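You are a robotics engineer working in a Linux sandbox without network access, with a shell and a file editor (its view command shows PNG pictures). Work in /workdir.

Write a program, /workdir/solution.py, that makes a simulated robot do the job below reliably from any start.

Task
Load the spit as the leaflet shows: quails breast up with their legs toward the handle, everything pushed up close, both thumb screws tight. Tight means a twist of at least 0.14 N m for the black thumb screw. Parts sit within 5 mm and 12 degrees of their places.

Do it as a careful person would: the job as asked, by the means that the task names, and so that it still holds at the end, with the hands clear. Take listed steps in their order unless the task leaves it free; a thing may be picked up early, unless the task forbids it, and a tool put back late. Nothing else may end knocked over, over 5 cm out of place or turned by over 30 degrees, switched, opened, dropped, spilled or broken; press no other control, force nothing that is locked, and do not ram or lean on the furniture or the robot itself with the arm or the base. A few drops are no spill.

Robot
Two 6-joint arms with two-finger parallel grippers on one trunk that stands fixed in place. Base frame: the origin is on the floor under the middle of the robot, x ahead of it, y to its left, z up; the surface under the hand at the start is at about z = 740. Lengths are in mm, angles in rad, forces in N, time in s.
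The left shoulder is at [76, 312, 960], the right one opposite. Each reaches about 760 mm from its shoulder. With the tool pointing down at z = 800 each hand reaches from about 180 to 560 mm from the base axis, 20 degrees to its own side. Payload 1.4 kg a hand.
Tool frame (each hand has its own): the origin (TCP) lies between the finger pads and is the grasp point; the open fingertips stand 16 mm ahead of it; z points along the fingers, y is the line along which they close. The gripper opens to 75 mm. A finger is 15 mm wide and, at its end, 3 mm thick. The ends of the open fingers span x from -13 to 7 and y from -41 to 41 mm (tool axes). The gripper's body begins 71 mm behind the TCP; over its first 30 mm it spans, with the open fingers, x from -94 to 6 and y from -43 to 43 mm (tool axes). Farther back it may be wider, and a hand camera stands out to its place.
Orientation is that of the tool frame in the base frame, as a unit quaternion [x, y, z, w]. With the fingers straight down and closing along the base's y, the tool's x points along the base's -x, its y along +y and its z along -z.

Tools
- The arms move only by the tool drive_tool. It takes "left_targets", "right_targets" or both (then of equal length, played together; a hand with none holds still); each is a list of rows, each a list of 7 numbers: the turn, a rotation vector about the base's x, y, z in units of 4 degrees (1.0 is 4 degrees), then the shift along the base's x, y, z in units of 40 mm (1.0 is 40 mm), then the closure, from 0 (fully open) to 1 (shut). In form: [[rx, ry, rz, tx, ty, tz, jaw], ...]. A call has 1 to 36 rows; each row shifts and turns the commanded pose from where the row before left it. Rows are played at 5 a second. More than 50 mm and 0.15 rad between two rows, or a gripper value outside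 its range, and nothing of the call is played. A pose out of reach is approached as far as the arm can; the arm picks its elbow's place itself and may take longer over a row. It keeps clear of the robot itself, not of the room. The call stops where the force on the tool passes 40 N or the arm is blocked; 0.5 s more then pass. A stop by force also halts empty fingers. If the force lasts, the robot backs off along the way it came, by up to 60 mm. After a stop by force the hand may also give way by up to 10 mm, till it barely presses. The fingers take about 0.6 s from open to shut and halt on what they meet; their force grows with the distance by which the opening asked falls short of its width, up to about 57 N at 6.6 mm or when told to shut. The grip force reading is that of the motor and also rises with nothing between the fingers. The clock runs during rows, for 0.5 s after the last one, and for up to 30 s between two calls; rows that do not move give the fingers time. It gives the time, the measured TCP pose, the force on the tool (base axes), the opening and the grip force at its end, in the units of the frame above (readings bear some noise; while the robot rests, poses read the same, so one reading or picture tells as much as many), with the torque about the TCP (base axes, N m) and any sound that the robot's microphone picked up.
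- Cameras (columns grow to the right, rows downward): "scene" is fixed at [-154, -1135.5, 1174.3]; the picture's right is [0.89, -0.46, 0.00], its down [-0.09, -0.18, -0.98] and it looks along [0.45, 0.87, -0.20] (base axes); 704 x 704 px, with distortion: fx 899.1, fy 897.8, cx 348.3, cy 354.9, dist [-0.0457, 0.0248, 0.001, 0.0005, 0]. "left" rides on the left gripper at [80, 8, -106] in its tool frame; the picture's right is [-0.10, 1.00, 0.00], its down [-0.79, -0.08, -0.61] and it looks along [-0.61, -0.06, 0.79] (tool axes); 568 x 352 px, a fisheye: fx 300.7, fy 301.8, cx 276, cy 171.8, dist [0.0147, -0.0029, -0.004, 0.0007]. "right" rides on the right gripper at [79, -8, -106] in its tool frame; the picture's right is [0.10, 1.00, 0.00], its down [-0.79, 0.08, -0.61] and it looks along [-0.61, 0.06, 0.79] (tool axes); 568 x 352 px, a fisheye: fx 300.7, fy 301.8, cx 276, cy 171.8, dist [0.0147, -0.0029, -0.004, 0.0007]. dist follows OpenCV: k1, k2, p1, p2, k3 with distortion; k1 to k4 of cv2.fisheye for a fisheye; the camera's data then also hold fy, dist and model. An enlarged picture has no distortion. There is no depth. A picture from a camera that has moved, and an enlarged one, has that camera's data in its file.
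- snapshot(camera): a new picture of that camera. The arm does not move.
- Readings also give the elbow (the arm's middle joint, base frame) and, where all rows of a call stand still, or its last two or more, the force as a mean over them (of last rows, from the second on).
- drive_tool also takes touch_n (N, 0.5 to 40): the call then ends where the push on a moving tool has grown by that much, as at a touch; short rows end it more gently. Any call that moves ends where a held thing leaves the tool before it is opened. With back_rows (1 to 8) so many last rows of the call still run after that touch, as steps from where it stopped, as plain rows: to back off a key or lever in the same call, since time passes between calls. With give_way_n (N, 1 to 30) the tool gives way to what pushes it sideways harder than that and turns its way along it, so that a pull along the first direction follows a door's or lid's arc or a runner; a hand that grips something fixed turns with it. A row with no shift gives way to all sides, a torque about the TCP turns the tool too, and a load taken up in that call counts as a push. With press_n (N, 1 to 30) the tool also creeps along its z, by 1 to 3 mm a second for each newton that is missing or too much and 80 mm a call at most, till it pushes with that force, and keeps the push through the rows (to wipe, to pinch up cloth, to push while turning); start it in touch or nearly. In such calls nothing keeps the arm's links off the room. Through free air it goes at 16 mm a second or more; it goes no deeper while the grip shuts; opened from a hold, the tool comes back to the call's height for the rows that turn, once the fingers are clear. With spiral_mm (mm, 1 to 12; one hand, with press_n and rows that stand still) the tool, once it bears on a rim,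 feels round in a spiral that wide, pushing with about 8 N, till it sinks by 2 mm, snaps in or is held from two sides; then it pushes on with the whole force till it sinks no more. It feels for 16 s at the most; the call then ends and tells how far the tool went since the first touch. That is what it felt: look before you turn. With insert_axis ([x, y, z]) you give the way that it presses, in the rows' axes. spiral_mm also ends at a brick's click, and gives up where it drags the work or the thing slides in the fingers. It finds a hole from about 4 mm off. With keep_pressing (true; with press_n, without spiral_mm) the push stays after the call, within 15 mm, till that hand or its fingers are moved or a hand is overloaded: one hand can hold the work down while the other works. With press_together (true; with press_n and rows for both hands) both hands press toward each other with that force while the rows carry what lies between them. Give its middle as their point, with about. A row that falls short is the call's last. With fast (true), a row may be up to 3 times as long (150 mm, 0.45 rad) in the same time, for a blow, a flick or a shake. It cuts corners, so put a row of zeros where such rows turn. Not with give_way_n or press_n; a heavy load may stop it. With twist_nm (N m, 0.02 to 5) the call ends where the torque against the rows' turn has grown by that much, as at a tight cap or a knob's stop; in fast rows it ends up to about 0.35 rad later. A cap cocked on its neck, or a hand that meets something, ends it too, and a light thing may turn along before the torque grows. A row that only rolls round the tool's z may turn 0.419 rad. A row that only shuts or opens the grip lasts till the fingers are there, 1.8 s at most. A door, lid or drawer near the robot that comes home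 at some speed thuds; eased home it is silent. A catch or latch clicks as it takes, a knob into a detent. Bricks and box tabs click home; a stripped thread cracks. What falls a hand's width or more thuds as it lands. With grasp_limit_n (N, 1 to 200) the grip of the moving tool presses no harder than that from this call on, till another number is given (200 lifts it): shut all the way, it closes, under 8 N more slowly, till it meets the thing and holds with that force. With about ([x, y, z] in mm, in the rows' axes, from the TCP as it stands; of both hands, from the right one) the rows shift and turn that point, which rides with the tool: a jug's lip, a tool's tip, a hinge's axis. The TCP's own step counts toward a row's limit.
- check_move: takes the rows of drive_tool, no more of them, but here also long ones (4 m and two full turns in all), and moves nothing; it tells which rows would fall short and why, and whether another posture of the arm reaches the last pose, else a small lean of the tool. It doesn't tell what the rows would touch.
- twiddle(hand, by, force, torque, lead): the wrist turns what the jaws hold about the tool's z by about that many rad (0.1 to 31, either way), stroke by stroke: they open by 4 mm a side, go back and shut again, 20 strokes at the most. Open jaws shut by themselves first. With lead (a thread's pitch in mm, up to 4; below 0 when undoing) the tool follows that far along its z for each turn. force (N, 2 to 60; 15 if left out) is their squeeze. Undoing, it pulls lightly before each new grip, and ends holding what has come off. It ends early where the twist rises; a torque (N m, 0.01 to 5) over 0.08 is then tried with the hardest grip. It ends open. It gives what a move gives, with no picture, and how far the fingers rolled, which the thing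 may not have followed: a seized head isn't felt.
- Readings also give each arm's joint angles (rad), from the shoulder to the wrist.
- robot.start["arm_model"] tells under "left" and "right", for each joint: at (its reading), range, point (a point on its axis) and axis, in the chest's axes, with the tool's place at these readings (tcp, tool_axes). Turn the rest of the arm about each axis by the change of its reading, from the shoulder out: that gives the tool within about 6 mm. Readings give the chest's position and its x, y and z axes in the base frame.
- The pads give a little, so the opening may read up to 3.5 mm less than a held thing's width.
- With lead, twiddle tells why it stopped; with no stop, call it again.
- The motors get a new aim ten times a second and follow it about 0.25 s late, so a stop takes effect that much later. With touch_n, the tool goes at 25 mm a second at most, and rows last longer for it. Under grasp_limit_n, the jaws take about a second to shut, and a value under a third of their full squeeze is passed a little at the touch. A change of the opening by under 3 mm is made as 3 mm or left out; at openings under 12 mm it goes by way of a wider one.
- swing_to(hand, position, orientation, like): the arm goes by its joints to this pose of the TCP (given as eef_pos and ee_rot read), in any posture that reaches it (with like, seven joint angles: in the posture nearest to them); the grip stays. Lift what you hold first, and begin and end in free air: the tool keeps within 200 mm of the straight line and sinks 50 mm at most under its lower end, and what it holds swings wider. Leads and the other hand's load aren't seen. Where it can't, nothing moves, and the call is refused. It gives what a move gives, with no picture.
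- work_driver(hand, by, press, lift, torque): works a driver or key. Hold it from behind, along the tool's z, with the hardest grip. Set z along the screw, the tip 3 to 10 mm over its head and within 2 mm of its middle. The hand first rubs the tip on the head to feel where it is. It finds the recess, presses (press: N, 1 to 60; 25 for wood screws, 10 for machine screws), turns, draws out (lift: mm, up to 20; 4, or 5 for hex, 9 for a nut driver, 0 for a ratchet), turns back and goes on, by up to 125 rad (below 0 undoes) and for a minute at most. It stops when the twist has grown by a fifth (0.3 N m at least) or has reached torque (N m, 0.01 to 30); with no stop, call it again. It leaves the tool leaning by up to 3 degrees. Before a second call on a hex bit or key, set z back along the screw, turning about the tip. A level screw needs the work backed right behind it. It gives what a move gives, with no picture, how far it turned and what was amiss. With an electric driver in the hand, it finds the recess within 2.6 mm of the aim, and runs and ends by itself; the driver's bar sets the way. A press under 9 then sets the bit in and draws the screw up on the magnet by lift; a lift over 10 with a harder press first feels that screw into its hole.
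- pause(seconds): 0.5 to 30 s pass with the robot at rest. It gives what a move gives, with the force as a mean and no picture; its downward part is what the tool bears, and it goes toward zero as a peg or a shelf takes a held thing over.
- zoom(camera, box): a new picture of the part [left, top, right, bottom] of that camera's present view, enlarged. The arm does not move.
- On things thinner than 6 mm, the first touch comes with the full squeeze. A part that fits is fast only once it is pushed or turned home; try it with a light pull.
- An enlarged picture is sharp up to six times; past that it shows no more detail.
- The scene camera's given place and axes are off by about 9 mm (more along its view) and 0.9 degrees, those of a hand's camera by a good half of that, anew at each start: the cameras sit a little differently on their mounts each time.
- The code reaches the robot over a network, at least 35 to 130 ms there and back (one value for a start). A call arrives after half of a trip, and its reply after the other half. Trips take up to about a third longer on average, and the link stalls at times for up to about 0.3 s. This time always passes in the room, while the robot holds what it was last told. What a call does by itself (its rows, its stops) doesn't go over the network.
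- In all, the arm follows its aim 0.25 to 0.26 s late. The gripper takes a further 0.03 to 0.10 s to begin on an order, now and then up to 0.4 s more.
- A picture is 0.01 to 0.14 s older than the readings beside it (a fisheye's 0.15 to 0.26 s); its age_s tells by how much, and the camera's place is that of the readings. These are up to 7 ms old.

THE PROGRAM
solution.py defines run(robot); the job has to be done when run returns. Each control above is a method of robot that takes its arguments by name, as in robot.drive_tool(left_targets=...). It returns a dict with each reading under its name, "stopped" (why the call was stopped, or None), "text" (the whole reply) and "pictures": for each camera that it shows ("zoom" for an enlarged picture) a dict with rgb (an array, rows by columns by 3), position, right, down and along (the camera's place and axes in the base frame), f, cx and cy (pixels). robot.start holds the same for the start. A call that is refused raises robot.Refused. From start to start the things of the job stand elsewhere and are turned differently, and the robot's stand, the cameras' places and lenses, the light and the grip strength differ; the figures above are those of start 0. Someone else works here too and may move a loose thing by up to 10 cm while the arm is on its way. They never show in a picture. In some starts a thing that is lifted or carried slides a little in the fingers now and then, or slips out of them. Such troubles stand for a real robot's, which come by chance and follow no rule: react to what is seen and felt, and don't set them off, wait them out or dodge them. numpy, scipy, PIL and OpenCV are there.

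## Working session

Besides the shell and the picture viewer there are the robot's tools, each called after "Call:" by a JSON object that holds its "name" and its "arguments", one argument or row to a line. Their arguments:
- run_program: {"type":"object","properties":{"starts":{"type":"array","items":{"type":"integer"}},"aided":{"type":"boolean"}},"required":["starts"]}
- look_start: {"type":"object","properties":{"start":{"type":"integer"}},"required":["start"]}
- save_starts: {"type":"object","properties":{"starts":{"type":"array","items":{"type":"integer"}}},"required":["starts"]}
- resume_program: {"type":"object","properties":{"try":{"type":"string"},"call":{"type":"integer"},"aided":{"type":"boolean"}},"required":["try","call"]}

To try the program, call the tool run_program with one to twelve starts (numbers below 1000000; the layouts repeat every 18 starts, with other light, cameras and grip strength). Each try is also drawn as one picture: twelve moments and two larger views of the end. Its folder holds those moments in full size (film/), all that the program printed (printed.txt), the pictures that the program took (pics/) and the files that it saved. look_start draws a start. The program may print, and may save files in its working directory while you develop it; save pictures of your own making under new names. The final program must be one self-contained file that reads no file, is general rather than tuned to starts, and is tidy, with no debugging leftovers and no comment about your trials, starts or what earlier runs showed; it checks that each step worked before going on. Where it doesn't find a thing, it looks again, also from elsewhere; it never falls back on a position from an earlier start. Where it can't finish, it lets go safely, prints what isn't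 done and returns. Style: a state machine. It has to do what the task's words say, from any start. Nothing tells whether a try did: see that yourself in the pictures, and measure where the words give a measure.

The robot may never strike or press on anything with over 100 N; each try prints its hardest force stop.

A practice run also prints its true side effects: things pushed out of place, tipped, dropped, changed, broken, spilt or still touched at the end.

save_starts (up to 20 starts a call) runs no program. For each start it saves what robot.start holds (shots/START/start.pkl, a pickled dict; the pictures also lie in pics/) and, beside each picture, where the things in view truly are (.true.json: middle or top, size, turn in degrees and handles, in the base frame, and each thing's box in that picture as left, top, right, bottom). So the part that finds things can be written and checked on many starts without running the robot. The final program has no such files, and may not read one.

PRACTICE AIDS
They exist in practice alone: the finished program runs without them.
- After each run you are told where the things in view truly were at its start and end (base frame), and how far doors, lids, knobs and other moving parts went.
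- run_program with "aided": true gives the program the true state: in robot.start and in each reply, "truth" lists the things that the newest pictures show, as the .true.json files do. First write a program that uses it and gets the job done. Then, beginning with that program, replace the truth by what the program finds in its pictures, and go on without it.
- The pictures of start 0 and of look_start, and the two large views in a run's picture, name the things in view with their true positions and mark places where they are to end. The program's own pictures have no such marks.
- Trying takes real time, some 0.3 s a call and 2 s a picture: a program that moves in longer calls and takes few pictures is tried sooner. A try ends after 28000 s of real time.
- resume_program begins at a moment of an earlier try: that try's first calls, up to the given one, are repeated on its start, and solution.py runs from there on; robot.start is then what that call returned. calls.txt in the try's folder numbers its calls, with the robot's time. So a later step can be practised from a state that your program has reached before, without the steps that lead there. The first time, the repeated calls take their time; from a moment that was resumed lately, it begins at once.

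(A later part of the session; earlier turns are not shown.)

```bash
cd /workdir && cat src/e_fit.py src/f_world.py src/g_parts.py
```

```text
# ---------------------------------------------------------------------------
# Fitting shapes to the edges in pictures
# ---------------------------------------------------------------------------
def sample(image, pixels):
    flat = np.asarray(pixels, np.float32).reshape(-1, pixels.shape[-2], 2)
    return cv2.remap(image, flat, None, cv2.INTER_LINEAR, borderMode=cv2.BORDER_REPLICATE).reshape(
        pixels.shape[:-1] + image.shape[2:])


def edges_in_view(shape, T, view):
    """The visible edge points: places, pixels and the edges' normals in the picture."""
    points, tangents = shape.outline(apply(inverse(T), view.eye))
    points = apply(T, points)
    pixels = view.project(points)
    along = view.project(points + 0.5 * tangents @ T[:3, :3].T) - pixels
    keep = view.shows(pixels, 4) & (norm(along) > 0.12 * view.scale(T[:3, 3]))
    for thing in view.screens:
        keep[keep] = ~thing.hides(points[keep], view.eye)
    return points[keep], pixels[keep], unit(along[keep])[:, ::-1] * [1, -1]


def edge_offsets(view, pixels, normals, span):
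    """For each pixel, how far along its normal the likeliest edge lies, and how clear that edge is."""
    blur = max(0.9, span / 7)
    steps = np.arange(-np.ceil(span / blur * 1.5), np.ceil(span / blur * 1.5) + 1) * blur / 1.5
    slopes = sample(view.slopes(blur), pixels[:, None] + steps[:, None] * normals[:, None]).reshape(
        len(pixels), len(steps), 2, 3)
    across = norm(np.einsum("nskc,nk->nsc", slopes, normals))
    aslant = norm(np.einsum("nskc,nk->nsc", slopes, normals[:, ::-1] * [1, -1]))
    strength = np.maximum(across - 1.5 * aslant, 0)
    before, here, after = across[:, :-2], across[:, 1:-1], across[:, 2:]
    clear = (strength ** 2 / (strength ** 2 + FAINT_EDGE ** 2))[:, 1:-1] * ((here > before) & (here >= after))
    best = (clear * (strength[:, 1:-1] + 1e-6) ** 0.25 * np.exp(-(steps[1:-1] / span) ** 2 * 1.5)).argmax(1)
    before, here, after, clear = (a[np.arange(len(best)), best] for a in (before, here, after, clear))
    finer = np.clip((after - before) / np.maximum(4 * here - 2 * before - 2 * after, 1e-9), -0.5, 0.5)
    return steps[best + 1] + finer * blur / 1.5, clear


FAINT_EDGE = 0.012


def fit(shape, T, views, spread, spans=(3, 2.5, 1.8, 1.2, 0.8), view_slack=0.9):
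    """Pose near T at which the shape's edges match the views, and the share of its edges that were found.

    spread is how far the pose may stray: turns about and shifts along the shape's axes."""
    first = T
    shifts = np.zeros((len(views), 2))
    found = 0.0
    for span in spans:
        size = 6 + shifts.size
        weights = np.r_[np.asarray(spread, float) ** -2, np.full(shifts.size, view_slack ** -2)]
        matrix = np.diag(weights)
        slope = -weights * np.r_[difference(inverse(first) @ T, np.eye(4)), shifts.ravel()]
        lines = []
        for i, view in enumerate(views):
            points, pixels, normals = edges_in_view(shape, T, view)
            if len(points) < 8:
                continue
            scale = view.scale(T[:3, 3])
            offsets, clear = edge_offsets(view, pixels + shifts[i] * scale, normals, max(span * scale, 2.0))
            moved = np.stack([((view.project(points + axis) - pixels) * normals).sum(1) for axis in T[:3, :3].T], 1)
            rows = np.zeros((len(points), size))
            rows[:, :3], rows[:, 3:6] = np.cross(apply(inverse(T), points), moved) / scale, moved / scale
            rows[:, 6 + 2 * i:8 + 2 * i] = normals
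            lines.append(np.c_[rows, offsets / scale, clear, np.full(len(points), max(0.35 * span, 0.8 / scale))])
        if not lines:
            return T, 0.0
        lines = np.concatenate(lines)
        rows, offsets, clear, noise = lines[:, :size], *lines[:, size:].T
        step = np.zeros(size)
        for _ in range(4):
            agree = clear / (1 + ((offsets - rows @ step) / noise) ** 2) ** 2
            weighted = rows.T * agree / (3 * noise) ** 2
            step = np.linalg.solve(matrix + weighted @ rows, slope + weighted @ offsets)
        T = T @ pose(turn(step[:3]), step[3:6])
        shifts += step[6:].reshape(-1, 2)
        found = np.mean(clear * (np.abs(offsets - rows @ step) < 1.5 * noise))
    return T, found


@functools.lru_cache(maxsize=14)
def edge_maps(view, shrink):
    """For eight edge directions, how near each pixel of the shrunk picture is to such an edge, less the clutter."""
    blind = view.blind[::shrink, ::shrink]
    slopes = view.slopes(0.9 * shrink)[::shrink, ::shrink].reshape(*blind.shape, 2, 3)
    channel = (slopes ** 2).sum(2).argmax(2)
    slope = np.take_along_axis(slopes, channel[..., None, None], 3)[..., 0]
    strength, angle = cv2.cartToPolar(slope[..., 0], slope[..., 1])
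    pixels = np.stack(np.meshgrid(*map(np.arange, blind.shape[::-1])), -1)
    way = np.dstack([np.cos(angle), np.sin(angle)])
    crest = (strength >= sample(strength, pixels + way)) & (strength >= sample(strength, pixels - way))
    faint = max(FAINT_EDGE * 1.3, 3.5 * float(np.median(strength)))
    clear = (crest & ~blind) * strength ** 2 / (strength ** 2 + faint ** 2)
    maps = []
    for k in range(8):
        near = clear * cv2.pow(np.cos(angle - k * np.pi / 8), 14)
        near = cv2.GaussianBlur(cv2.dilate(near, np.ones((3, 3), np.uint8)), (0, 0), 0.8)
        maps.append(np.pad(100 * (near - 0.7 * cv2.blur(near, (31, 31))), 1).round().astype(np.int8))
    return np.array(maps)


def grid(reach, step=2.0):
    """Shifts that fill a box with the given half sizes."""
    axes = [np.arange(-(r // step), r // step + 1) * step for r in reach]
    return np.stack(np.meshgrid(*axes), -1).reshape(-1, 3)


def match(shape, T, shifts, views):
    """How well the shape's edges match the views at T, for each of the shifts."""
    total, weight = np.zeros(len(shifts)), 1e-9
    for view in views:
        _, pixels, normals = edges_in_view(shape, T, view)
        if len(pixels) < 8:
            continue
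        every = len(pixels) // 90 + 1
        shrink = max(1, int(view.scale(T[:3, 3]) / 1.2))
        maps = edge_maps(view, shrink)
        moves = np.rint((view.project(T[:3, 3] + shifts) - view.project(T[:3, 3])) / shrink).clip(-999, 999).astype(int)
        _, first, back = np.unique(moves @ [1, 2048], return_index=True, return_inverse=True)
        spots, moves = np.rint(pixels[::every] / shrink).astype(np.int32) + 1, moves[first].astype(np.int32)
        bins = np.rint(np.arctan2(normals[::every, 1], normals[::every, 0]) * 8 / np.pi).astype(int) % 8
        _, height, width = maps.shape
        rows = (spots[:, 1:] + moves[:, 1]).clip(0, height - 1) + (bins[:, None] * height).astype(np.int32)
        scores = maps.take(rows * width + (spots[:, :1] + moves[:, 0]).clip(0, width - 1))
        total += scores.sum(0, dtype=np.int32)[back] * (0.01 * len(pixels) / len(spots))
        weight += len(pixels)
    return total / weight


def search(shape, guesses, shifts, views, spread, best_of=3, **options):
    """The best fit among the guesses, each tried with all the shifts."""
    tried = []
    for T in guesses:
        scores = match(shape, T, shifts, views) - 0.001 * norm(shifts)
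        tried.append((scores.max(), shifted(T, shifts[scores.argmax()])))
    tried.sort(key=lambda entry: -entry[0])
    return max((fit(shape, T, views, spread, **options) for _, T in tried[:best_of]), key=lambda result: result[1])

# ---------------------------------------------------------------------------
# The room as far as it is known, and moves that keep clear of it
# ---------------------------------------------------------------------------
class Thing:
    def __init__(self, name, shape, T):
        self.name, self.shape = name, shape
        self.put(T)

    def put(self, T):
        self.T = T
        corners = apply(T, self.shape.corners)
        self.low, self.high = corners.min(0), corners.max(0)

    @property
    def place(self):
        return self.T[:3, 3]

    def hides(self, points, eye, grow=-0.3):
        into = inverse(self.T)
        return self.shape.hides(apply(into, points), apply(into, eye), grow)

    def gap(self, other, enough):
        if (self.low > other.high + enough).any() or (other.low > self.high + enough).any():
            return enough
        T = inverse(self.T) @ other.T
        return min(self.shape.clearance(apply(T, other.shape.hull), enough),
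                   other.shape.clearance(apply(inverse(T), self.shape.hull), enough))


def hand_at(T, opening):
    return [Thing("finger", FINGERS[side], T @ pose(None, EY * side * opening / 2)) for side in (1, -1)] + [
        Thing("palm", PALM, T)]


PARKED = np.array([-0.95, -0.1, 1.85, 1.3, 1.57, -0.5])
READY = np.array([-0.1, -0.05, 1.75, 1.2, 1.57, 0.0])
ROOMY, TABLE = 14.0, 740.0


class World:
    def __init__(self):
        self.things = [Thing("robot", ROBOT_BASE, np.eye(4))]

    def named(self, *names):
        return [thing for thing in self.things if thing.name in names]

    def gap(self, pieces, skip=(), enough=ROOMY):
        """The least distance from the pieces to the things that are not skipped."""
        least = enough
        for thing in self.things:
            if thing not in skip:
                for piece in pieces:
                    least = min(least, piece.gap(thing, max(least, 0.0)))
        return least

    def arm_gap(self, arm, q, enough=ROOMY):
        """The room round a hand and its load; height above the table counts for less, as things may be moved on it."""
        T = arm.tool_at(q)
        pieces = hand_at(T, arm.width)
        if arm.held:
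            pieces.append(Thing(arm.held.name, arm.held.shape, T @ inverse(arm.grasp)))
        return self.gap(pieces, (arm.held,), min(enough, 0.35 * (min(piece.low[2] for piece in pieces) - TABLE)))

    def escape(self, arm, q):
        """Postures, a small step apart, that lead from q out to where there is room."""
        start, first = arm.tool_at(q), self.arm_gap(arm, q)
        out = unit(unit((shoulder(arm.side) - start[:3, 3]) * [1, 1, 0]) + EZ - 2 * start[:3, 2])
        sizes = np.repeat([0.08, 9.0], 3)
        moves = np.r_[np.diag(sizes), -np.diag(sizes), [np.r_[0, 0, 0, 9 * way] for way in (out, -start[:3, 2])]]
        queue, seen, best = [(0.0, 0, np.zeros(6), [q], first)], set(), (first, [q])
        for _ in range(120):
            if not queue or best[0] >= ROOMY:
                break
            _, _, offset, way, gap = heapq.heappop(queue)
            best = max(best, (gap, way), key=lambda entry: entry[0])
            for move in offset + moves if gap < ROOMY else ():
                cell = tuple(np.rint(1.5 * move / sizes))
                q = None if cell in seen else arm.reach(pose(turn(move[:3]) @ start[:3, :3], start[:3, 3] + move[3:]), 0.03)
                seen.add(cell)
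                room = -np.inf if q is None else self.arm_gap(arm, q)
                if room > min(first, 3.0) - 1.5:
                    heapq.heappush(queue, (0.1 * len(way) - room - 0.07 * move[3:] @ out, len(seen), move, way + [q], room))
        return best[1]

    def stopovers(self, arm, ends):
        """Postures by way of which an arm may go between two ends, each after its penalty."""
        chance = np.random.default_rng(0)
        yield 0, READY
        for q in ends:
            T = arm.tool_at(q)
            inward = unit((shoulder(arm.side) - T[:3, 3]) * [1, 1, 0])
            for shift in (-50 * T[:3, 2], 50 * EZ + 15 * inward, 120 * EZ + 50 * inward, 30 * EZ + 90 * inward, 70 * inward):
                yield 0, arm.reach(shifted(T, shift))
            for _ in range(16):
                shift = chance.normal(40 * (EZ + inward), 50)
                yield 250, arm.reach(pose(turn(chance.normal(0, 0.25, 3)) @ T[:3, :3], T[:3, 3] + shift))

    def route(self, arm, goal):
        """Joint postures, one for each row, that lead to the goal with room to spare."""
        out, back = self.escape(arm, arm.q), self.escape(arm, goal)
        stops = [(0, out[-1]), (0, back[-1])] + [stop for stop in self.stopovers(arm, (out[-1], back[-1])) if stop[1] is not None]
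        penalties, stops = (np.array(column) for column in zip(*stops))
        lengths = norm((stops[:, None] - stops) * [500, 500, 400, 250, 200, 110])

        @functools.cache
        def room(a, b):
            least = ROOMY
            for share in sorted(np.linspace(0, 1, int(lengths[a, b] / 20) + 2), key=lambda share: share * 5.1 % 1):
                least = self.arm_gap(arm, stops[a] + (stops[b] - stops[a]) * share, least) if least > 0.5 * most - 1 else least
            return least

        most = min(self.arm_gap(arm, q) for q in stops[:2])
        for needed in (most - 2, 0.5 * most - 1):
            costs = lengths + 60 + penalties
            while (towards := dijkstra(costs.T, indices=1, return_predecessors=True)[1])[0] >= 0:
                way = [0]
                while way[-1] != 1:
                    way.append(towards[way[-1]])
                blocked = next((leg for leg in zip(way, way[1:]) if room(*sorted(leg)) <= needed), None)
                if not blocked:
                    middle = [q for a, b in zip(way, way[1:]) for q in arm.joint_path(stops[b], start=stops[a])]
                    return out[1:] + middle + back[-2::-1]
                costs[blocked] = costs[blocked[::-1]] = np.inf
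        raise Trouble("no clear way for the %s arm" % arm.name)

    def travel(self, arm, goal):
        for _ in range(3):
            arm.follow(self.route(arm, goal))
            if arm.in_step:
                return
            arm.regain_aim()
        raise Trouble("the %s arm does not get to where it is sent" % arm.name)

    def hidden(self, point, eye, target):
        near = point + 22 * unit(eye - point)
        return any(thing.hides(near[None], eye, 3)[0] for thing in self.things if thing not in target)

    def screen(self, views, point, radius, target=()):
        """Tells the views which things may hide part of what lies round a point."""
        for view in views:
            line = np.linspace(point, view.eye, 12)
            view.screens = [thing for thing in self.things if thing not in target and
                            ((line > thing.low - radius) & (line < thing.high + radius)).all(1).any()]
        return views

    def viewpoint(self, arm, point, target=(), unlike=(), distance=190.0, wish=None):
        """A posture in which the hand's camera sees a point: about along wish, or else not along the lines in unlike."""
        options = []
        for roll, tilt, toward in itertools.product(np.arange(-2.4, 2.5, 0.4), (0.0, 0.3, 0.6, 0.9), np.arange(8) * np.pi / 4):
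            R = turn(tilt * np.array([np.cos(toward), np.sin(toward), 0])) @ turn(roll * EZ) @ np.diag([-1.0, 1, -1])
            line = R @ arm.mount[:3, :3] @ unit([0, -0.27, 1])
            if wish is None:
                cost = 6 * max([line @ other - 0.7 for other in unlike] + [0]) + 4 * max(line[2] + 0.75, 0)
            else:
                cost = 3 * norm(line - wish)
            for far in (1.0, 1.35, 1.8) if cost < 2.5 and (tilt or not toward) else ():
                eye = point - line * distance * far
                q = arm.reach(pose(R, eye - R @ arm.mount[:3, 3]), 0.1)
                if q is not None:
                    options.append((cost + 0.25 * norm(q - arm.q) + 1.2 * far, q, eye))
        for _, q, eye in sorted(options, key=lambda option: option[0]):
            if self.arm_gap(arm, q, 20) >= 20 and not self.hidden(point, eye, target):
                return q
        raise Trouble("the %s hand finds no place to look from" % arm.name)


# ---------------------------------------------------------------------------
# The parts and the ways to hold them
# ---------------------------------------------------------------------------
Grip = collections.namedtuple("Grip", "T width cost spare", defaults=(18.0,))
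Grip.__doc__ = """T: the tool's pose in the part's frame; spare: how much wider than the part the fingers open."""
Hold = collections.namedtuple("Hold", "middle axis round width cost")
Hold.__doc__ = """A place to grip: the fingers close along the axis, or across it where the place is round."""
Kind = collections.namedtuple("Kind", "shape rests half squeeze sure alike holds mounts")
Kind.__doc__ = """rests: its poses on a table, the usual one first; half: half its length on the rod; sure: the share
of its edges that tells it is there; alike: turns that leave it the same; mounts: grips for putting it on the spit."""
UNTURNED, HALF_TURN = np.eye(4), pose(turn(np.pi * EZ))
QUARTER_ROLLS = [pose(turn(k * np.pi / 2 * EX)) for k in range(4)]
SCREW_REACH, BOSS_TOP, APPROACH = 34.0, 21.0, 30.0


def grip(closing, approach, depth, width, cost=0.0, through=(0, 0, 0)):
    """The fingertips end depth mm past the point through."""
    R = axes_from(closing, approach)
    return Grip(pose(R, through + (depth - 16) * R[:, 2]), width, cost)


def corner_grips(width):
    """The fingers close along the rod, above it and on the robot's side of it, clear of the rod and the tines."""
    found = []
    for tilt in (0.3, 0.42, 0.54, 0.66, 0.76, 0.9, 1.05):
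        approach = np.array([0, np.sin(tilt), -np.cos(tilt)])
        depth = max(5.2 * (np.sin(tilt) + np.cos(tilt)) + 0.5, 10.5 * np.sin(tilt) + 2.3)
        found.append(grip(-EX, approach, -depth, width, abs(tilt - 0.5), 2 * np.cross(-EX, approach)))
    return found


def side_grips(width, depth, rolls, through, spare=18.0):
    """The fingers close across the rod; way -1 has the camera on the stand's side."""
    return [grip(turn(roll * EX) @ EY * -way, turn(roll * EX) @ turn(lean * EY) @ -EZ, depth, width,
                 min(roll, 0.8) + abs(lean) + 0.1 * way, through)._replace(spare=spare)
            for way in (1, -1) for roll in rolls for lean in (0.0, 0.3, -0.3, 0.6)]


def fingertips(name):
    """Shut fingers that push on the back of a part with their tips."""
    options = []
    for option in corner_grips(0):
        T = backed(shifted(option.T, (kind_of(name).half + 3.2) * EX), -9 if name == "handle" else 0)
        options.append(option._replace(T=turned(T, -0.22 * T[:3, 0], apply(T, (0, 0, 16))), spare=0))
    return options


def knob_grip(tilt):
    """In the screw's frame: the fingers hold the knob and lean by tilt from the screw's axis."""
    return grip(-EY, np.cos(tilt) * EX - np.sin(tilt) * EZ, 5, 24.5, 0.5 * tilt)


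def standing(knob, azimuth):
    """Pose of an upright screw whose knob grips point toward the azimuth."""
    back = -np.array([np.cos(azimuth), np.sin(azimuth), 0.0])
    return pose(np.c_[-EZ, np.cross(back, -EZ), back], knob)


def tine_holds(*places):
    return [Hold((x, y, 0), EX, True, 3, 2.0) for x in places for y in (-10.5, 10.5)]


def resting(height, vector=(0, 0, 0)):
    return pose(turn(vector), height * EZ)


@functools.cache
def kind_of(name):
    middle, flips, square_turn = (0, 0, 0), (UNTURNED, HALF_TURN), np.pi / 2
    if name == "bearing":
        return Kind(BEARING, [resting(15), resting(12, square_turn * EY)], 12, 30, 0.45,
                    [a @ b for a in QUARTER_ROLLS for b in flips],
                    [Hold(middle, EX, False, 24, 0), Hold(middle, EX, True, 30, 0.3)], corner_grips(24))
    if name == "end fork":
        return Kind(END_FORK, [resting(11), resting(14, square_turn * EX), resting(14, -square_turn * EX),
                               resting(11, -square_turn * EY), pose(turn(0.42 * EY) @ turn(np.pi * EX), 22 * EZ)],
                    11, 40, 0.45, [UNTURNED],
                    [Hold(middle, EY, False, 28, 0), Hold(middle, EX, False, 22, 0.2), Hold((0, 0, 17), EZ, True, 14, 0.8),
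                     Hold((21, 0, 0), EY, False, 24, 1.2)] + tine_holds(26, 36), corner_grips(22))
    if name == "double fork":
        return Kind(DOUBLE_FORK, [resting(11), resting(14, square_turn * EX)], 7, 40, 0.45,
                    [a @ b for a in QUARTER_ROLLS[::2] for b in flips],
                    [Hold(middle, EY, False, 28, 0), Hold(middle, EX, False, 14, 0.2)] +
                    [Hold((x, 0, 0), EY, False, 24, 1.2) for x in (-19, 19)] + tine_holds(-32, -22, 22, 32),
                    corner_grips(14))
    if name == "handle":
        return Kind(HANDLE, [resting(13.3), resting(13.3, np.pi / 4 * EX)], 50, 50, 0.35, QUARTER_ROLLS,
                    [Hold((x, 0, 0), EX, True, 27, abs(x) / 35) for x in (0, -20, 20, -38, 38)],
                    side_grips(27, 7, (0.0, np.pi / 4, square_turn), (8, 0, 0)))
    if name == "quail":
        return Kind(QUAIL, [resting(21.5), resting(27, square_turn * EX), resting(27, -square_turn * EX),
                            resting(31, np.pi * EX)], 47, 16, 0.38, [UNTURNED],
                    [Hold((-6, 0, 1), EY, False, 54, 0), Hold((-6, 0, 5), EX, True, 54, 1.0)],
                    side_grips(56, 13, (0.0, 0.2, 0.35), (-4, 0, 4)) + side_grips(56, 7, (0.42,), (-4, 0, 5), 14) +
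                    side_grips(56, 13, (0.55, 0.7, 0.85), (4, 0, 4)))
    return Kind(SCREW, [resting(12.3), resting(13.8, 0.35 * EY), resting(34, square_turn * EY),
                        resting(7, -square_turn * EY)], 0, 40, 0.45, [pose(turn(k * np.pi / 6 * EX)) for k in range(12)],
                [Hold(middle, EX, True, 24.5, 0), Hold(middle, EX, False, 14, 0.8), Hold((18, 0, 0), EX, True, 11, 0.8)],
                [knob_grip(tilt) for tilt in (0.3, 0.55, 0.8, 0.95, 1.1)])


def usual_rests(name):
    return kind_of(name).rests[:2 if name == "handle" else 1]


def view_size(thing):
    return 45 + (thing.shape.high - thing.shape.low).max()


def lying(name):
    """How far a part on the table may stray from a guess of its pose."""
    roll = {"screw": 0.01, "bearing": 0.2, "handle": 0.2}.get(name, 0.03)
    return roll, 0.1 if name == "screw" else 0.03, 0.1, 5, 5, 5


def locate(name, guesses, shifts, views, spread):
    """The pose of a part near one of the guesses, and the share of its edges that were found."""
    spans = (5, 4, 3, 2.5, 2, 1.5, 1.2) if name == "quail" else (3, 2.5, 1.8, 1.2, 0.8)
    return search(kind_of(name).shape, guesses, shifts, views, spread, spans=spans,
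                  view_slack=0.9 if len(views) > 1 else 0.05)


def fit_at_spot(name, spot, views, toppled):
    """Share of edges found and pose of the best fit of a part near a spot; if toppled, it may lie any way up."""
    kind, fits = kind_of(name), []
    for rests in (kind.rests[:1], kind.rests[1:] if toppled else []):
        if rests and not any(found > kind.sure + 0.2 for _, found in fits):
            guesses = [pose(turn(yaw * EZ), spot) @ rest for rest in rests for yaw in np.arange(24) * np.pi / 12]
            fits.append(locate(name, guesses, grid([18 if name in ("screw", "bearing") else 30] * 2 + [10]), views, lying(name)))
            fits.append(locate(name, swung(fits[-1][0], EZ, np.arange(-3, 4) * 0.05), grid([8, 8, 4]), views, lying(name)))
    return max(fits, key=lambda result: result[1])[::-1]


def settled(name, T):
    """The pose in which a part comes to rest on the table when it is let go at T."""
    kind = kind_of(name)
    rest = max((rest @ alike for rest in kind.rests for alike in kind.alike), key=lambda rest: rest[2, :3] @ T[2, :3])
    R = T[:3, :3] @ rest[:3, :3].T
    return pose(turn(np.arctan2(R[1, 0] - R[0, 1], R[0, 0] + R[1, 1]) * EZ), np.r_[T[:2, 3], TABLE]) @ rest


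def swung(T, axis, angles, about=None):
    return [turned(T, angle * axis, T[:3, 3] if about is None else about) for angle in angles]


def backed(T, distance):
    return shifted(T, -distance * T[:3, 2])
```

```bash
cd /workdir && cat src/h_plans.py src/i_hands.py
```

```text
# ---------------------------------------------------------------------------
# Choosing grips
# ---------------------------------------------------------------------------
Mount = collections.namedtuple("Mount", "arm grip flip")
Mount.__doc__ = """A grip in the part's frame with which an arm can put it on the spit, turned by flip."""
Take = collections.namedtuple("Take", "cost arm grip")
Take.__doc__ = """A grip for moving a part on the table."""
Drag = collections.namedtuple("Drag", "cost arm tool shift")
Drag.__doc__ = """A pose of the shut fingers on top of a part, and the shift by which they draw it along the table."""


def grip_cost(world, arm, T, option, skip):
    """How awkward a grip on a thing at T is; infinite if it cannot be done."""
    tool = T @ option.T
    q = arm.reach(tool, 0.08)
    if q is None or tool[2, 2] > -0.33 or arm.reach(backed(tool, APPROACH), 0.08) is None:
        return np.inf
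    opening = min(option.width + option.spare, FULL_OPENING)
    pieces = hand_at(tool, opening)
    low = min(piece.low[2] for piece in pieces) - TABLE
    gap = world.gap(pieces + hand_at(tool, option.width)[:2] + hand_at(tool, 0)[:1], skip, 10.0) if low > 1.8 else low
    for distance in (APPROACH, APPROACH / 2):
        gap = world.gap(hand_at(backed(tool, distance), opening), skip, gap) if gap > 2.0 else gap
    if gap <= 2.0:
        return np.inf
    return (option.cost + 0.15 * norm(q - READY) + 0.2 * (10 - gap) + 0.1 * max(6 - low, 0)
            + 1.5 * max(0.9 - q[2] + ELBOW_BEND, 0))


def best_mount(world, thing, T, mounts):
    """The cheapest of the mounts by which the thing can be taken at T, after its cost."""
    options = [(grip_cost(world, mount.arm, T, mount.grip, (thing,)), mount) for mount in mounts]
    return min(options, key=lambda option: option[0], default=(np.inf, None))


def fitted_grip(thing, hold, R, cost, spare=11.0):
    """The deepest grip with the tool's axes R whose pads both bear on the hold, or None."""
    middle = apply(thing.T, hold.middle)
    x, y, z = ((apply(thing.T, thing.shape.points) - middle) @ R).T
    own = np.abs(y) < hold.width / 2 + 8
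    for depth in (9, 6.5, 4, 2, 0, -2, -4, -6)[2 * (thing.name == "handle"):]:
        back, thick = (np.interp(depth - z, (0, 27, 49, 60), values) for values in ((-7, -34, -67, -96), (3, 8, 15, 21)))
        swept = (z < depth + 1.5) & (x < 6.5) & (x > back - 2)
        borne = y[own & (z < depth - 2.5) & (x < 3.5) & (x > back + 1)]
        if not len(borne) or min(borne.max(), -borne.min()) < (0.46 * hold.width - 0.4 if hold.round else 0.4 * hold.width):
            return None
        width, centre = np.ptp(y[swept & own]), (y[swept & own].max() + y[swept & own].min()) / 2
        tool = pose(R, middle + R @ (-2, centre, depth - 16))
        if width + spare < FULL_OPENING and (np.abs(y - centre) - thick > (width + spare) / 2 + 2)[swept & ~own].all() \
                and min(piece.low[2] for piece in hand_at(tool, width + spare)) > TABLE + 2.5:
            return Grip(inverse(thing.T) @ tool, width, cost + 0.06 * max(4 - depth, 0), spare)
    return None


def downward_directions():
    for tilt in np.arange(8) * 0.17:
        count = max(1, int(np.sin(tilt) * 30))
        for azimuth in np.arange(count) * 2 * np.pi / count:
            yield np.array([np.sin(tilt) * np.cos(azimuth), np.sin(tilt) * np.sin(azimuth), -np.cos(tilt)])


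def ways_to_take(world, arms, thing):
    """Yields grips for moving a part, good ones first, with which it can be laid down in its usual way."""
    kind, options, spins = kind_of(thing.name), [], np.arange(24)[:, None] * np.pi / 12
    ups = np.array([thing.T[:3, :3] @ (rest @ alike)[2, :3] for rest in usual_rests(thing.name) for alike in kind.alike])
    for hold, z in itertools.product(kind.holds, downward_directions()):
        axis = thing.T[:3, :3] @ hold.axis
        tilt = np.arccos(min(-z[2], (-ups @ z).max(), 1))
        across = unit(np.cross(z, axis + 1e-3 * EY))
        closings = across * np.cos(spins) + np.cross(z, across) * np.sin(spins)
        askew = (np.arcsin if hold.round else np.arccos)(np.minimum(np.abs(closings @ axis), 1))
        costs = hold.cost + 2.5 * askew + 0.5 * np.abs(closings[:, 2]) + 0.3 * tilt + 0.5 * tilt ** 2
        usable = (askew < (0.45 if hold.round or thing.name == "quail" else 0.8)) & (tilt < 1.22)
        options += [(cost, hold, y, z) for cost, y in zip(costs[usable], closings[usable])]
    for cost, hold, y, z in sorted(options, key=lambda option: option[0]):
        R = axes_from(y, z)
        able = [arm for arm in arms if arm.reach(pose(R, apply(thing.T, hold.middle) - 16 * z), 0.06) is not None]
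        option = fitted_grip(thing, hold, R, cost) if able else None
        for arm in able if option else ():
            total = grip_cost(world, arm, thing.T, option, (thing,))
            if np.isfinite(total):
                yield Take(total, arm, option)


def ways_to_drag(world, arms, thing, outward):
    """Yields ways to drag a part outward along the table."""
    points, options = apply(thing.T, thing.shape.points), []
    tips = np.array([(x, y, 16) for x in (-5, 6.5) for y in (-3, 3)])
    for middle in {tuple(hold.middle) for hold in kind_of(thing.name).holds}:
        spot = apply(thing.T, middle)
        spot[2] = points[norm((points - spot)[:, :2]) < 12 - 6 * bool(middle[1]), 2].max(initial=spot[2])
        for z, spin in itertools.product(downward_directions(), np.arange(18) * np.pi / 9):
            R = turn(spin * z) @ axes_from(EY, z)
            ends = tips @ R.T
            edge = np.r_[ends.mean(0)[:2] - 5 * z[:2], ends[:, 2].min()]
            options.append((0.03 * norm(spot - thing.place) + 0.5 * z @ outward, pose(R, spot - edge)))
    for cost, tool in sorted(options, key=lambda option: option[0]):
        able = [arm for arm in arms if arm.reach(tool, 0.12) is not None]
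        if not able or min(piece.low[2] for piece in hand_at(tool, 0)) < TABLE + 8:
            continue
        gap = world.gap(hand_at(shifted(tool, 7 * EZ), 0) + hand_at(shifted(tool, -5 * EZ), 0), (thing,), 8.0)
        for angle, length in itertools.product((0, 0.4, -0.4, 0.8, -0.8, 1.2, -1.2, 1.5, -1.5), (90, 60, 35)) if gap > 3 else ():
            shift = length * turn(angle * EZ) @ outward
            able_too = [arm for arm in able if arm.reach(shifted(tool, shift), 0.1) is not None]
            if able_too and all(world.gap(hand_at(shifted(tool, share * shift), 0) +
                                          [Thing("", thing.shape, shifted(thing.T, share * shift))], (thing,), 4.0) > 3
                                for share in np.linspace(1, 0, length // 12, endpoint=False)):
                yield Drag(cost + 0.3 * (8 - gap) - 0.04 * shift @ outward, able_too[0], tool, shift)
                break


def free_places(world, thing, near):
    """Yields poses in which a part lies free on the table, the nearest to a point first."""
    kind = kind_of(thing.name)
    for x, y in sorted(itertools.product(range(260, 631, 35), range(-515, 516, 35)), key=lambda spot: norm(spot - near[:2])):
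        for yaw in np.arange(12) * np.pi / 6 if cv2.pointPolygonTest(world.border, (x, y), True) > 55 else ():
            places = [pose(turn(yaw * EZ), (x, y, TABLE)) @ rest for rest in usual_rests(thing.name)]
            if world.gap([Thing("", kind.shape, places[0])], (thing,), 20.0) >= 20:
                yield from places


def ways_to_lay(name, T):
    """Poses at which to let go of a part, so that it comes to lie at T. The handle may tip over an edge on to it."""
    lays = [T @ alike for alike in kind_of(name).alike]
    return lays + [shifted(lay @ pose(turn(roll * EX)), 4.5 * EZ) for lay in lays for roll in (-0.2, 0.2) if name == "handle"]


def plan_transfer(world, later, takes, thing, mounts):
    """One of the takes and a free place on the table at which the thing can be had by one of the mounts.

    later is the world as it will be by then."""
    best = (np.inf, None, None)
    handy = np.array([400, 150 * np.mean([mount.arm.side for mount in mounts])])
    for count, T in enumerate(free_places(later, thing, handy)):
        if best[0] < min(take.cost + take.grip.cost for take in takes) + 2 + 0.004 * count:
            break
        cost = min(best_mount(later, thing, T, mounts)[0], 8.0)
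        for take, lay in itertools.product(takes, ways_to_lay(thing.name, T)):
            if cost + take.cost + take.grip.cost < best[0]:
                total = cost + take.cost + grip_cost(world, take.arm, lay, take.grip, (thing,)) + 0.3 * (lay - T)[2, 3]
                best = min(best, (total, take, lay), key=lambda entry: entry[0])
    if best[1] is None:
        raise Trouble("there is no place to lay the %s" % thing.name)
    return best[1:]


# ---------------------------------------------------------------------------
# Handling parts
# ---------------------------------------------------------------------------
class Hands:
    """Taking, checking and putting down parts. upset: the kinds of part that may lie any way up."""

    def __init__(self, robot):
        self.arms = [Arm(robot, "left", 1), Arm(robot, "right", -1)]
        self.world = World()
        self.upset = {"screw"}

    def use(self, arm, opening=None):
        """Gets the other arm out of the way and sets the fingers."""
        for other in self.arms:
            if other is not arm and norm(other.q - PARKED) > 0.2:
                self.world.travel(other, PARKED)
        if opening is not None and abs(opening - arm.opening) > 1:
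            arm.set_fingers(opening, grasp_limit_n=20)

    def nearest_arm(self, point):
        return self.arms[0 if point[1] > 0 else 1]

    def go(self, arm, tool):
        q = arm.reach(tool, 0.04)
        if q is None:
            raise Trouble("the %s arm does not reach where it has to go" % arm.name)
        self.world.travel(arm, q)

    def close_views(self, point, size, count, target=(), arm=None, wishes=None):
        """Enlarged views of a point from several sides."""
        arm, views = arm or self.nearest_arm(point), []
        self.use(arm, FULL_OPENING)
        for wish in wishes or [None] * count:
            lines = [unit(point - view.eye) for view in views]
            self.world.travel(arm, self.world.viewpoint(arm, point, target, lines, wish=wish))
            views.append(arm.zoom(point, size))
        return views

    def views_of(self, thing, count):
        views = self.close_views(thing.place, view_size(thing), count, [thing])
        return self.world.screen(views, thing.place, view_size(thing) / 2, [thing])

    def observe(self, thing, count=2):
        """Measures a part that lies on the table."""
        views = self.views_of(thing, count)
        T, found = locate(thing.name, swung(thing.T, EZ, (0, -0.12, 0.12, -0.25, 0.25)), grid([12, 12, 6]), views,
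                          lying(thing.name))
        if found < kind_of(thing.name).sure + 0.1:
            found, T = max((found, T), fit_at_spot(thing.name, np.r_[thing.place[:2], TABLE], views, True),
                           key=lambda result: result[0])
        if found < kind_of(thing.name).sure:
            raise Missing("the %s is not where it was" % thing.name)
        thing.put(T)

    def take(self, arm, thing, option, look=True):
        """Shuts the fingers on a part, after a last look at it from close by."""
        kind, T = kind_of(thing.name), thing.T
        self.use(arm, min(option.width + option.spare, FULL_OPENING))
        self.go(arm, backed(T @ option.T, APPROACH))
        if look:
            views = self.world.screen([arm.zoom(thing.place, view_size(thing))], thing.place, 50, [thing])
            T, found = locate(thing.name, swung(T, EZ, (0, -0.08, 0.08)), grid([6, 6, 0], 1.0), views,
                              (0.02, 0.01, 0.05, 1.5, 1.5, 1))
            if found < 0.85 * kind.sure:
                raise Missing("the %s is not where it was" % thing.name)
        goal = T @ option.T
        arm.glide(backed(goal, 12))
        arm.settle(backed(goal, 12), 1.8, 2, [goal[:3, 2]])
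        arm.glide(goal, 5)
        arm.settle(goal, 1.2, 3)
        grasp = inverse(T) @ arm.tool
        arm.set_fingers(0, grasp_limit_n=kind.squeeze)
        if abs(arm.width + 1 - option.width) > 2 + 0.14 * option.width:
            raise Missing("the fingers did not get hold of the %s" % thing.name)
        arm.held, arm.grasp, arm.held_width, arm.unladen_lag = thing, grasp, arm.width, arm.lag.copy()

    def lift(self, arm, thing, option):
        """Takes a part and raises it, or draws it out where there is no room above."""
        self.take(arm, thing, option)
        back = -APPROACH * arm.tool[:3, 2]
        arm.withdraw(max((24 * EZ, 14 * EZ + back / 2, back), key=lambda shift: min(
            self.world.gap(hand_at(shifted(arm.tool, share * shift), arm.width), (thing,), 4.0) for share in (0.5, 1))))

    def drag(self, arm, thing, tool, shift):
        """Draws a part along the table under the tips of the shut fingers."""
        above, push = shifted(tool, 6 * EZ), np.r_[0, 0, 0, -3 * EZ]
        self.use(arm, 0)
        self.go(arm, above)
        arm.settle(above, 1.5, 3)
        arm.slide(above, -EZ, 11, 2.0, 5)
        start = arm.tool
        arm.follow([arm.q], load=push)
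        arm.glide(shifted(start, shift), 8, load=push)
        thing.put(shifted(thing.T, difference(arm.tool, start)[3:] * [1, 1, 0]))
        arm.follow([arm.q], load=np.zeros(6))
        arm.withdraw(10 * EZ)

    def check_hold(self, arm, may_pivot=True):
        """Measures how the held part sits in the fingers; returns the view."""
        thing, kind = arm.held, kind_of(arm.held.name)
        place = arm.held_pose[:3, 3]
        views = self.world.screen([arm.zoom(place, view_size(thing) + 25)], place, 50, [thing, *self.world.named("rod")])
        tool, soft = arm.tool, thing.name == "quail"
        tips = apply(tool, (0, 0, 8))
        guesses = swung(arm.held_pose, tool[:3, 2], (0, -0.1, 0.1, -0.2, 0.2) if soft else (0,), tips)
        spread = (0.03, 0.04, 0.06, 2, 2, 1.5) if soft else (0.05, 0.05, 0.05, 1.5, 1.5, 1.5)
        T, found = locate(thing.name, guesses, grid([4, 6, 0] if soft else [2, 0, 2], 1.0) @ tool[:3, :3].T, views, spread)
        if found < kind.sure + 0.1:
            axis, angles = (tool[:3, 1], np.arange(-4, 5) * 0.1) if may_pivot else (T[:3, 0], np.arange(-2, 3) * 0.15)
            guesses = [T for guess in guesses for T in swung(guess, axis, angles, tips)]
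            wider = locate(thing.name, guesses, grid([9, 3, 6], 1.5) @ tool[:3, :3].T, views, spread)
            T, found = wider if wider[1] > found + 0.06 else (T, found)
        if found < 0.6 * kind.sure:
            raise Trouble("the %s does not sit in the fingers as it should" % thing.name)
        arm.grasp = inverse(T) @ tool
        return views[0]

    def let_go(self, arm, spare):
        """Opens the fingers, at first only so far that the part settles between them, and draws the hand back."""
        thing, width = arm.held, arm.width
        arm.relax()
        thing.put(arm.held_pose)
        arm.held, arm.lag = None, arm.unladen_lag
        if spare > 10:
            arm.set_fingers(width + 4.5)
        arm.set_fingers(min(width + spare, FULL_OPENING))
        arm.withdraw(-35 * arm.tool[:3, 2])

    def put_down(self, arm, T):
        self.go(arm, shifted(T @ arm.grasp, 22 * EZ))
        start = shifted(T @ arm.grasp, 7 * EZ)
        arm.glide(start)
        arm.settle(start, 2.0, 1)
        arm.slide(start, -EZ, 9, 1.0, 5)
        thing = arm.held
        self.let_go(arm, 10)
        thing.put(settled(thing.name, thing.T))
```

```bash
cd /workdir && cat src/j_scan.py
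```

```text
# ---------------------------------------------------------------------------
# Finding things: a map of the table made from many wide views
# ---------------------------------------------------------------------------
class Map:
    """The table from above. tint: brightness, red against green and green against blue, all against the table's."""
    STEP, CORNER, SIZE = 2.0, np.array([180.0, -720.0]), (350, 720)

    def __init__(self, views, border=None):
        self.views = views
        self.places = self.CORNER + self.STEP * np.stack(np.indices(self.SIZE), -1)
        points = np.dstack([self.places, np.full(self.SIZE, TABLE + 8)])
        layers = np.full((*self.SIZE, 4, len(views)), 255, np.uint8)
        for k, view in enumerate(views):
            near = norm(points - view.eye) < 600
            pixels = np.full((*self.SIZE, 2), -1.0)
            pixels[near] = view.project(points[near])
            edges = norm(view.slopes(1.0))
            edges = cv2.GaussianBlur(np.clip(edges - 2.5 * np.median(edges), 0, 0.08), (0, 0), 2.5)
            shown = view.shows(pixels)
            layers[shown, :, k] = sample(np.dstack([view.rgb, 2500 * edges]), pixels)[shown].round()
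        layers.sort(kind="stable")
        count = (layers[..., 3:, :] < 255).sum(-1, keepdims=True)
        known = count[..., 0, 0] >= 2
        middle = np.take_along_axis(layers, np.maximum(count - 1, 0) // 2, -1)[..., 0].astype(np.float32)
        colour = np.log(middle[..., :3] + 25)
        central = known & (np.abs(self.places - (480, 0)) < (120, 500)).all(-1)
        colour -= np.median(colour[central if border is None else known], axis=0)
        self.tint = colour @ np.array([[1 / 3, 1, 0], [1 / 3, -1, 1], [1 / 3, 0, -1]]) * known[..., None]
        self.edges = np.minimum(middle[..., 3] / 100, 1) * known
        self.border = self.table_border(known) if border is None else border
        self.open = self.footprint([self.border[:, 0]], 12)
        self.edges *= cv2.erode(self.open, np.ones((25, 25), np.uint8), borderValue=0)

    def table_border(self, known):
        plain = known & (self.edges < 0.2) & (self.tint[..., 1:].sum(-1) < 0.27) & (self.tint[..., 0] > -0.55)
        labels = cv2.connectedComponents(cv2.erode(plain.astype(np.uint8), np.ones((7, 7), np.uint8)))[1]
        return cv2.convexHull(self.places[labels == np.bincount(labels[labels > 0]).argmax()].astype(np.float32))

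    def footprint(self, outlines, grow=0.0, corner=CORNER, size=SIZE, filled=True):
        mask = np.zeros(size, np.uint8)
        for outline in outlines:
            hull = cv2.convexHull(np.rint((outline[:, 1::-1] - corner[::-1]) / self.STEP).astype(np.int32))
            cv2.fillConvexPoly(mask, hull, int(filled))
            cv2.polylines(mask, [hull], True, 1, 1 + int(2 * grow / self.STEP))
        return mask.astype(np.float32)

    def likeness(self, tint, spread):
        """Where the map has about a tint, near edges."""
        return np.exp(-0.5 * norm((self.tint - tint) / spread) ** 2) * np.minimum(8 * cv2.blur(self.edges, (21, 21)), 1)

    def strike_out(self, thing):
        """Takes a thing out of the search; of one that parts may lie on, only its edge."""
        if thing.name == "leaflet":
            self.open *= 1 - self.footprint([apply(thing.T, [(-210, 0, 0), (210, 0, 0), (290, 400, 0), (-290, 400, 0)])], 10)
        elif thing.name in ("stand", "holder", "tray"):
            self.edges *= 1 - self.footprint([apply(thing.T, thing.shape.pieces[0])], 9, filled=False)
        elif thing.low[2] < TABLE + 25:
            self.open *= 1 - self.footprint([apply(thing.T, piece) for piece in thing.shape.pieces], 8)

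    def spots(self, score, pieces, yaws, contrast=1.0, least=0.1, apart=30):
        """Yields level poses at which the pieces cover much of a score and their surroundings little, best first."""
        half = int((max(norm(piece[:, :2]).max() for piece in pieces) + 14) / self.STEP)
        window = np.full(2, -half * self.STEP), (2 * half + 1,) * 2
        best, which = np.zeros(self.SIZE, np.float32), np.zeros(self.SIZE)
        for yaw in yaws:
            inner, outer = (self.footprint([piece @ turn(yaw * EZ).T for piece in pieces], grow, *window) for grow in (0, 12))
            kernel = inner / inner.sum() - contrast * (outer - inner) / (outer - inner).sum()
            response = cv2.filter2D(score.astype(np.float32), -1, kernel, borderType=cv2.BORDER_CONSTANT)
            best, which = np.maximum(best, response), np.where(response > best, yaw, which)
        while (best * self.open).max() > least:
            peak = np.unravel_index((best * self.open).argmax(), self.SIZE)
            best[norm(self.places - self.places[peak]) < apart] = 0
            yield pose(turn(which[peak] * EZ), np.r_[self.places[peak], TABLE])

    def spots_of(self, name):
        """Yields the likely places of a part that has a colour of its own; without a name, of anything with edges."""
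        if name in ("quail", "handle"):
            return self.spots(self.likeness(*TINTS[name]), kind_of(name).shape.pieces, HALF_CIRCLE[::5], 0.7, 0.12, 40)
        score, contrast = (self.likeness(*TINTS[name]), 0.7) if name else (self.edges * self.open, 0.4)
        return self.spots(score, upright(lathe([(0, 12)])), [0.0], contrast, 0.12, 22)

    def views_at(self, point, count):
        """The nearest views that show a point."""
        return sorted((view for view in self.views if view.shows(view.project(point[None]), 12)[0]),
                      key=lambda view: norm(view.eye - point))[:count]


TINTS = {"stand": ((-0.69, -0.21, 0.02), (0.25, 0.08, 0.08)), "holder": ((0, -0.43, -0.25), (0.3, 0.15, 0.12)),
         "bearing": ((-0.3, 0.16, 0.56), (0.35, 0.12, 0.2)), "handle": ((-0.34, 0.26, 0.21), (0.25, 0.09, 0.09)),
         "quail": ((0.1, 0.1, 0.035), (0.2, 0.035, 0.04)), "screw": ((-0.9, 0, 0), (0.35, 0.09, 0.09))}
HALF_CIRCLE = np.arange(60) * np.pi / 60
TO_THE_RIGHT = np.arange(-12, 13) * 0.04 - np.pi / 2


def find_stand(chart):
    for spot in chart.spots(chart.likeness(*TINTS["stand"]), STAND.pieces[:1], TO_THE_RIGHT[9:16]):
        T, found = search(STAND, swung(shifted(spot, ROD_HEIGHT * EZ), EZ, np.arange(-3, 4) * 0.04), grid([30, 14, 16]),
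                          chart.views_at(spot[:3, 3], 10), (0.02, 0.02, 0.05, 8, 8, 8), spans=(5, 4, 3, 2))
        if found > 0.35:
            return T
    raise Missing("the stand is not seen")


def find_furniture(chart, rod):
    """The leaflet, the holder and the tray, as far as they are in view."""
    brightness = cv2.blur(chart.tint[..., 0], (5, 15))
    brightening = np.clip((np.roll(brightness, -11, 0) - np.roll(brightness, 11, 0)) / 0.25, 0, 1) * chart.edges
    things = []
    for name, shape, height, score, pieces, yaws in (
            ("leaflet", LEAFLET, 0, brightening * (chart.places[..., 0] > rod.place[0] - 40),
             [block((-210, -1, 0), (210, 1, 0)).reshape(-1, 3)], TO_THE_RIGHT),
            ("holder", HOLDER, 9, chart.likeness(*TINTS["holder"]), HOLDER.pieces, HALF_CIRCLE),
            ("tray", TRAY, 7, chart.edges, TRAY.pieces[1:], HALF_CIRCLE)):
        for spot in itertools.islice(chart.spots(score * chart.open, pieces, yaws, 0.2, 0.5), 1):
            T, _ = search(shape, swung(shifted(spot, height * EZ), EZ, (0, -0.025, 0.025)), grid([12, 12, 0]),
                          chart.views_at(spot[:3, 3], 14), (0.005, 0.005, 0.04, 8, 8, 1.5), 1, spans=(5, 4, 3, 2))
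            things.append(Thing(name, shape, T))
            chart.strike_out(things[-1])
    return things


def levelling(points):
    """The move of the frame that brings points, which lie on the table, to the table's height."""
    middle = np.mean(points, 0)
    rows, heights = np.c_[np.ones(len(points)), (points - middle)[:, :2]], points[:, 2] - TABLE
    plane = np.array([np.median(heights), 0, 0])
    for scale in (6, 3, 2, 2):
        weighted = rows.T / (1 + ((heights - rows @ plane) / scale) ** 2) ** 2
        plane = np.linalg.solve(weighted @ rows + np.diag([0, 1, 1]) / 0.012 ** 2, weighted @ heights)
    return shifted(turned(np.eye(4), np.array([-plane[2], plane[1], 0]), middle), -plane[0] * EZ)


PARTS = collections.Counter({"quail": 3, "handle": 1, "bearing": 1, "screw": 2, "end fork": 2, "double fork": 2})


class Finder(Hands):
    """Finding the spit and its parts."""

    def __init__(self, robot):
        super().__init__(robot)
        self.rod, self.length = None, ROD_LENGTH

    def move_frame(self, move, views=()):
        for view in views:
            view.T = move @ view.T
        for thing in self.world.things[1:]:
            thing.put(move @ thing.T)
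        for arm in self.arms:
            arm.base = move @ arm.base

    def look_round(self):
        """Calibrates the arms and finds the stand; returns the views."""
        self.world, self.rod = World(), None
        shots = survey(self.arms)
        calibrate(self.arms, shots)
        views = [shot[3] for shot in shots]
        T = find_stand(Map(views))
        self.rod = Thing("rod", ROD, T)
        self.world.things += [Thing("stand", STAND, T), self.rod]
        self.move_frame(levelling(apply(T, [-ROD_HEIGHT * EZ])), views)
        return views

    def level(self):
        """Sets the frame level with the table that the parts lie on."""
        feet = [thing.place - (kind_of(thing.name).rests[0][2, 3] + 4 * (thing.name == "quail")) * EZ
                for thing in self.world.named(*PARTS)]
        self.move_frame(levelling(np.array(feet + [self.rod.place - ROD_HEIGHT * EZ])))

    def look_again(self):
        """Looks over the whole table for the parts that are not where they were thought to be."""
        for arm in self.arms:
            self.use(arm, FULL_OPENING)
        for arm in self.arms:
            self.world.travel(arm, SURVEY_JOINTS[0])
        self.take_stock(self.chart_table([shot[3] for shot in survey(self.arms)]))

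    def look_near(self, place):
        """Looks round a place for the parts that are not where they were thought to be."""
        arm, point, views = self.nearest_arm(place), np.r_[place[:2], TABLE + 15], []
        self.use(arm, FULL_OPENING)
        for _ in range(5):
            self.world.travel(arm, self.world.viewpoint(arm, point, (), [unit(point - view.eye) for view in views], 240))
            views.append(arm.snapshot())
        chart = self.chart(views, self.world.border)
        chart.open *= norm(chart.places - place[:2]) < 170
        self.take_stock(chart, trusting=True)

    def chart(self, views, border=None):
        tall = [thing for thing in self.world.things[1:] if thing.high[2] > TABLE + 75 and thing.name != "leaflet"]
        for view in views:
            view.cover(tall, TABLE + 25)
        return Map(views, border)

    def chart_table(self, views):
        """Maps the whole table and places the furniture on it."""
        chart, world = self.chart(views), self.world
        world.border = chart.border
        world.things = [thing for thing in world.things if thing.name not in ("leaflet", "holder", "tray")]
        world.things += find_furniture(chart, self.rod)
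        return chart

    def take_stock(self, chart, trusting=False):
        """Forgets the parts that have gone from their places, and finds those that are lacking.

        If trusting, a clear fit to the map's views will do; else each find is checked from close by."""
        world, doubtful = self.world, []
        for thing in self.on_table():
            near = world.screen(chart.views_at(thing.place, 7), thing.place, 50, [thing])
            if len(near) > 3 and locate(thing.name, [thing.T], grid([4, 4, 0]), near, lying(thing.name))[1] < 0.28:
                world.things.remove(thing)
        for thing in world.things[1:]:
            chart.strike_out(thing)
        for name in ("quail", "handle", "bearing", "screw", None):
            for spot in itertools.islice(chart.spots_of(name), PARTS[name] + 2 if name else 12):
                names = [lacking for lacking in self.lacking() if name in (lacking, None)]
                near = chart.views_at(spot[:3, 3], 7)
                if names and len(near) > 2:
                    found, lead, thing = self.identify(spot[:3, 3], names, near)
                    if found > 0.45:
                        chart.strike_out(thing)
                    if trusting and found > 0.48 + 0.06 * (thing.name == "screw") and lead > 0.08:
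                        world.things.append(thing)
                    else:
                        doubtful.append((found + 0.1 * bool(name), thing.place if found > 0.4 else spot[:3, 3]))
        tried = []
        for _, place in sorted(doubtful, key=lambda entry: -entry[0]):
            place = np.r_[place[:2], TABLE]
            known = tried + [thing.place for thing in self.on_table()]
            if self.lacking() and len(tried) < 3 + 2 * len(self.lacking()) + len(known) * trusting and \
                    all(norm((place - other)[:2]) > 24 for other in known):
                tried.append(place)
                found, _, thing = self.identify(place, self.lacking(), self.close_views(place + 16 * EZ, 150, 3))
                if found > kind_of(thing.name).sure:
                    world.things.append(thing)

    def on_table(self):
        return [thing for thing in self.world.named(*PARTS) if thing.low[2] < TABLE + 25]

    def lacking(self):
        return list(PARTS - collections.Counter(thing.name for thing in self.world.things))

    def identify(self, spot, names, views):
        """The named part that fits best near a spot, after the share of its edges found and its lead over the others."""
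        fits = []
        for name in names:
            found, T = fit_at_spot(name, spot, self.world.screen(views, spot, 70), name in self.upset)
            thing = Thing(name, kind_of(name).shape, T)
            fits.append((found * (self.world.gap([thing], enough=1.0) > -8), thing))
        fits.sort(key=lambda entry: -entry[0])
        return fits[0][0], fits[0][0] - (fits[1][0] if fits[1:] else 0), fits[0][1]

    def measure_rod(self):
        stand, = self.world.named("stand")
        ends = []
        for arm, shape, s, size, reach in ((self.arms[0], COLLAR, 0, 110, [8, 8, 6]),
                                           (self.arms[1], ROD_END, ROD_LENGTH, 130, [26, 14, 8])):
            guess = self.rod.T @ pose(None, s * EX)
            views = self.close_views(apply(guess, (-15 if s else 10, 0, 0)), size, 3, [self.rod], arm)
            T, found = search(shape, [guess], grid(reach), views, (0.02, 0.01, 0.03, 8, 8, 8))
            if found < 0.35:
                raise Trouble("the rod is not seen clearly")
            ends.append(T[:3, 3])
        along = unit(ends[1] - ends[0])
        self.length = norm(ends[1] - ends[0])
        self.rod.put(pose(axes_from(np.cross(EZ, along), np.cross(along, np.cross(EZ, along))), ends[0]))
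        stand.put(self.rod.T)
```

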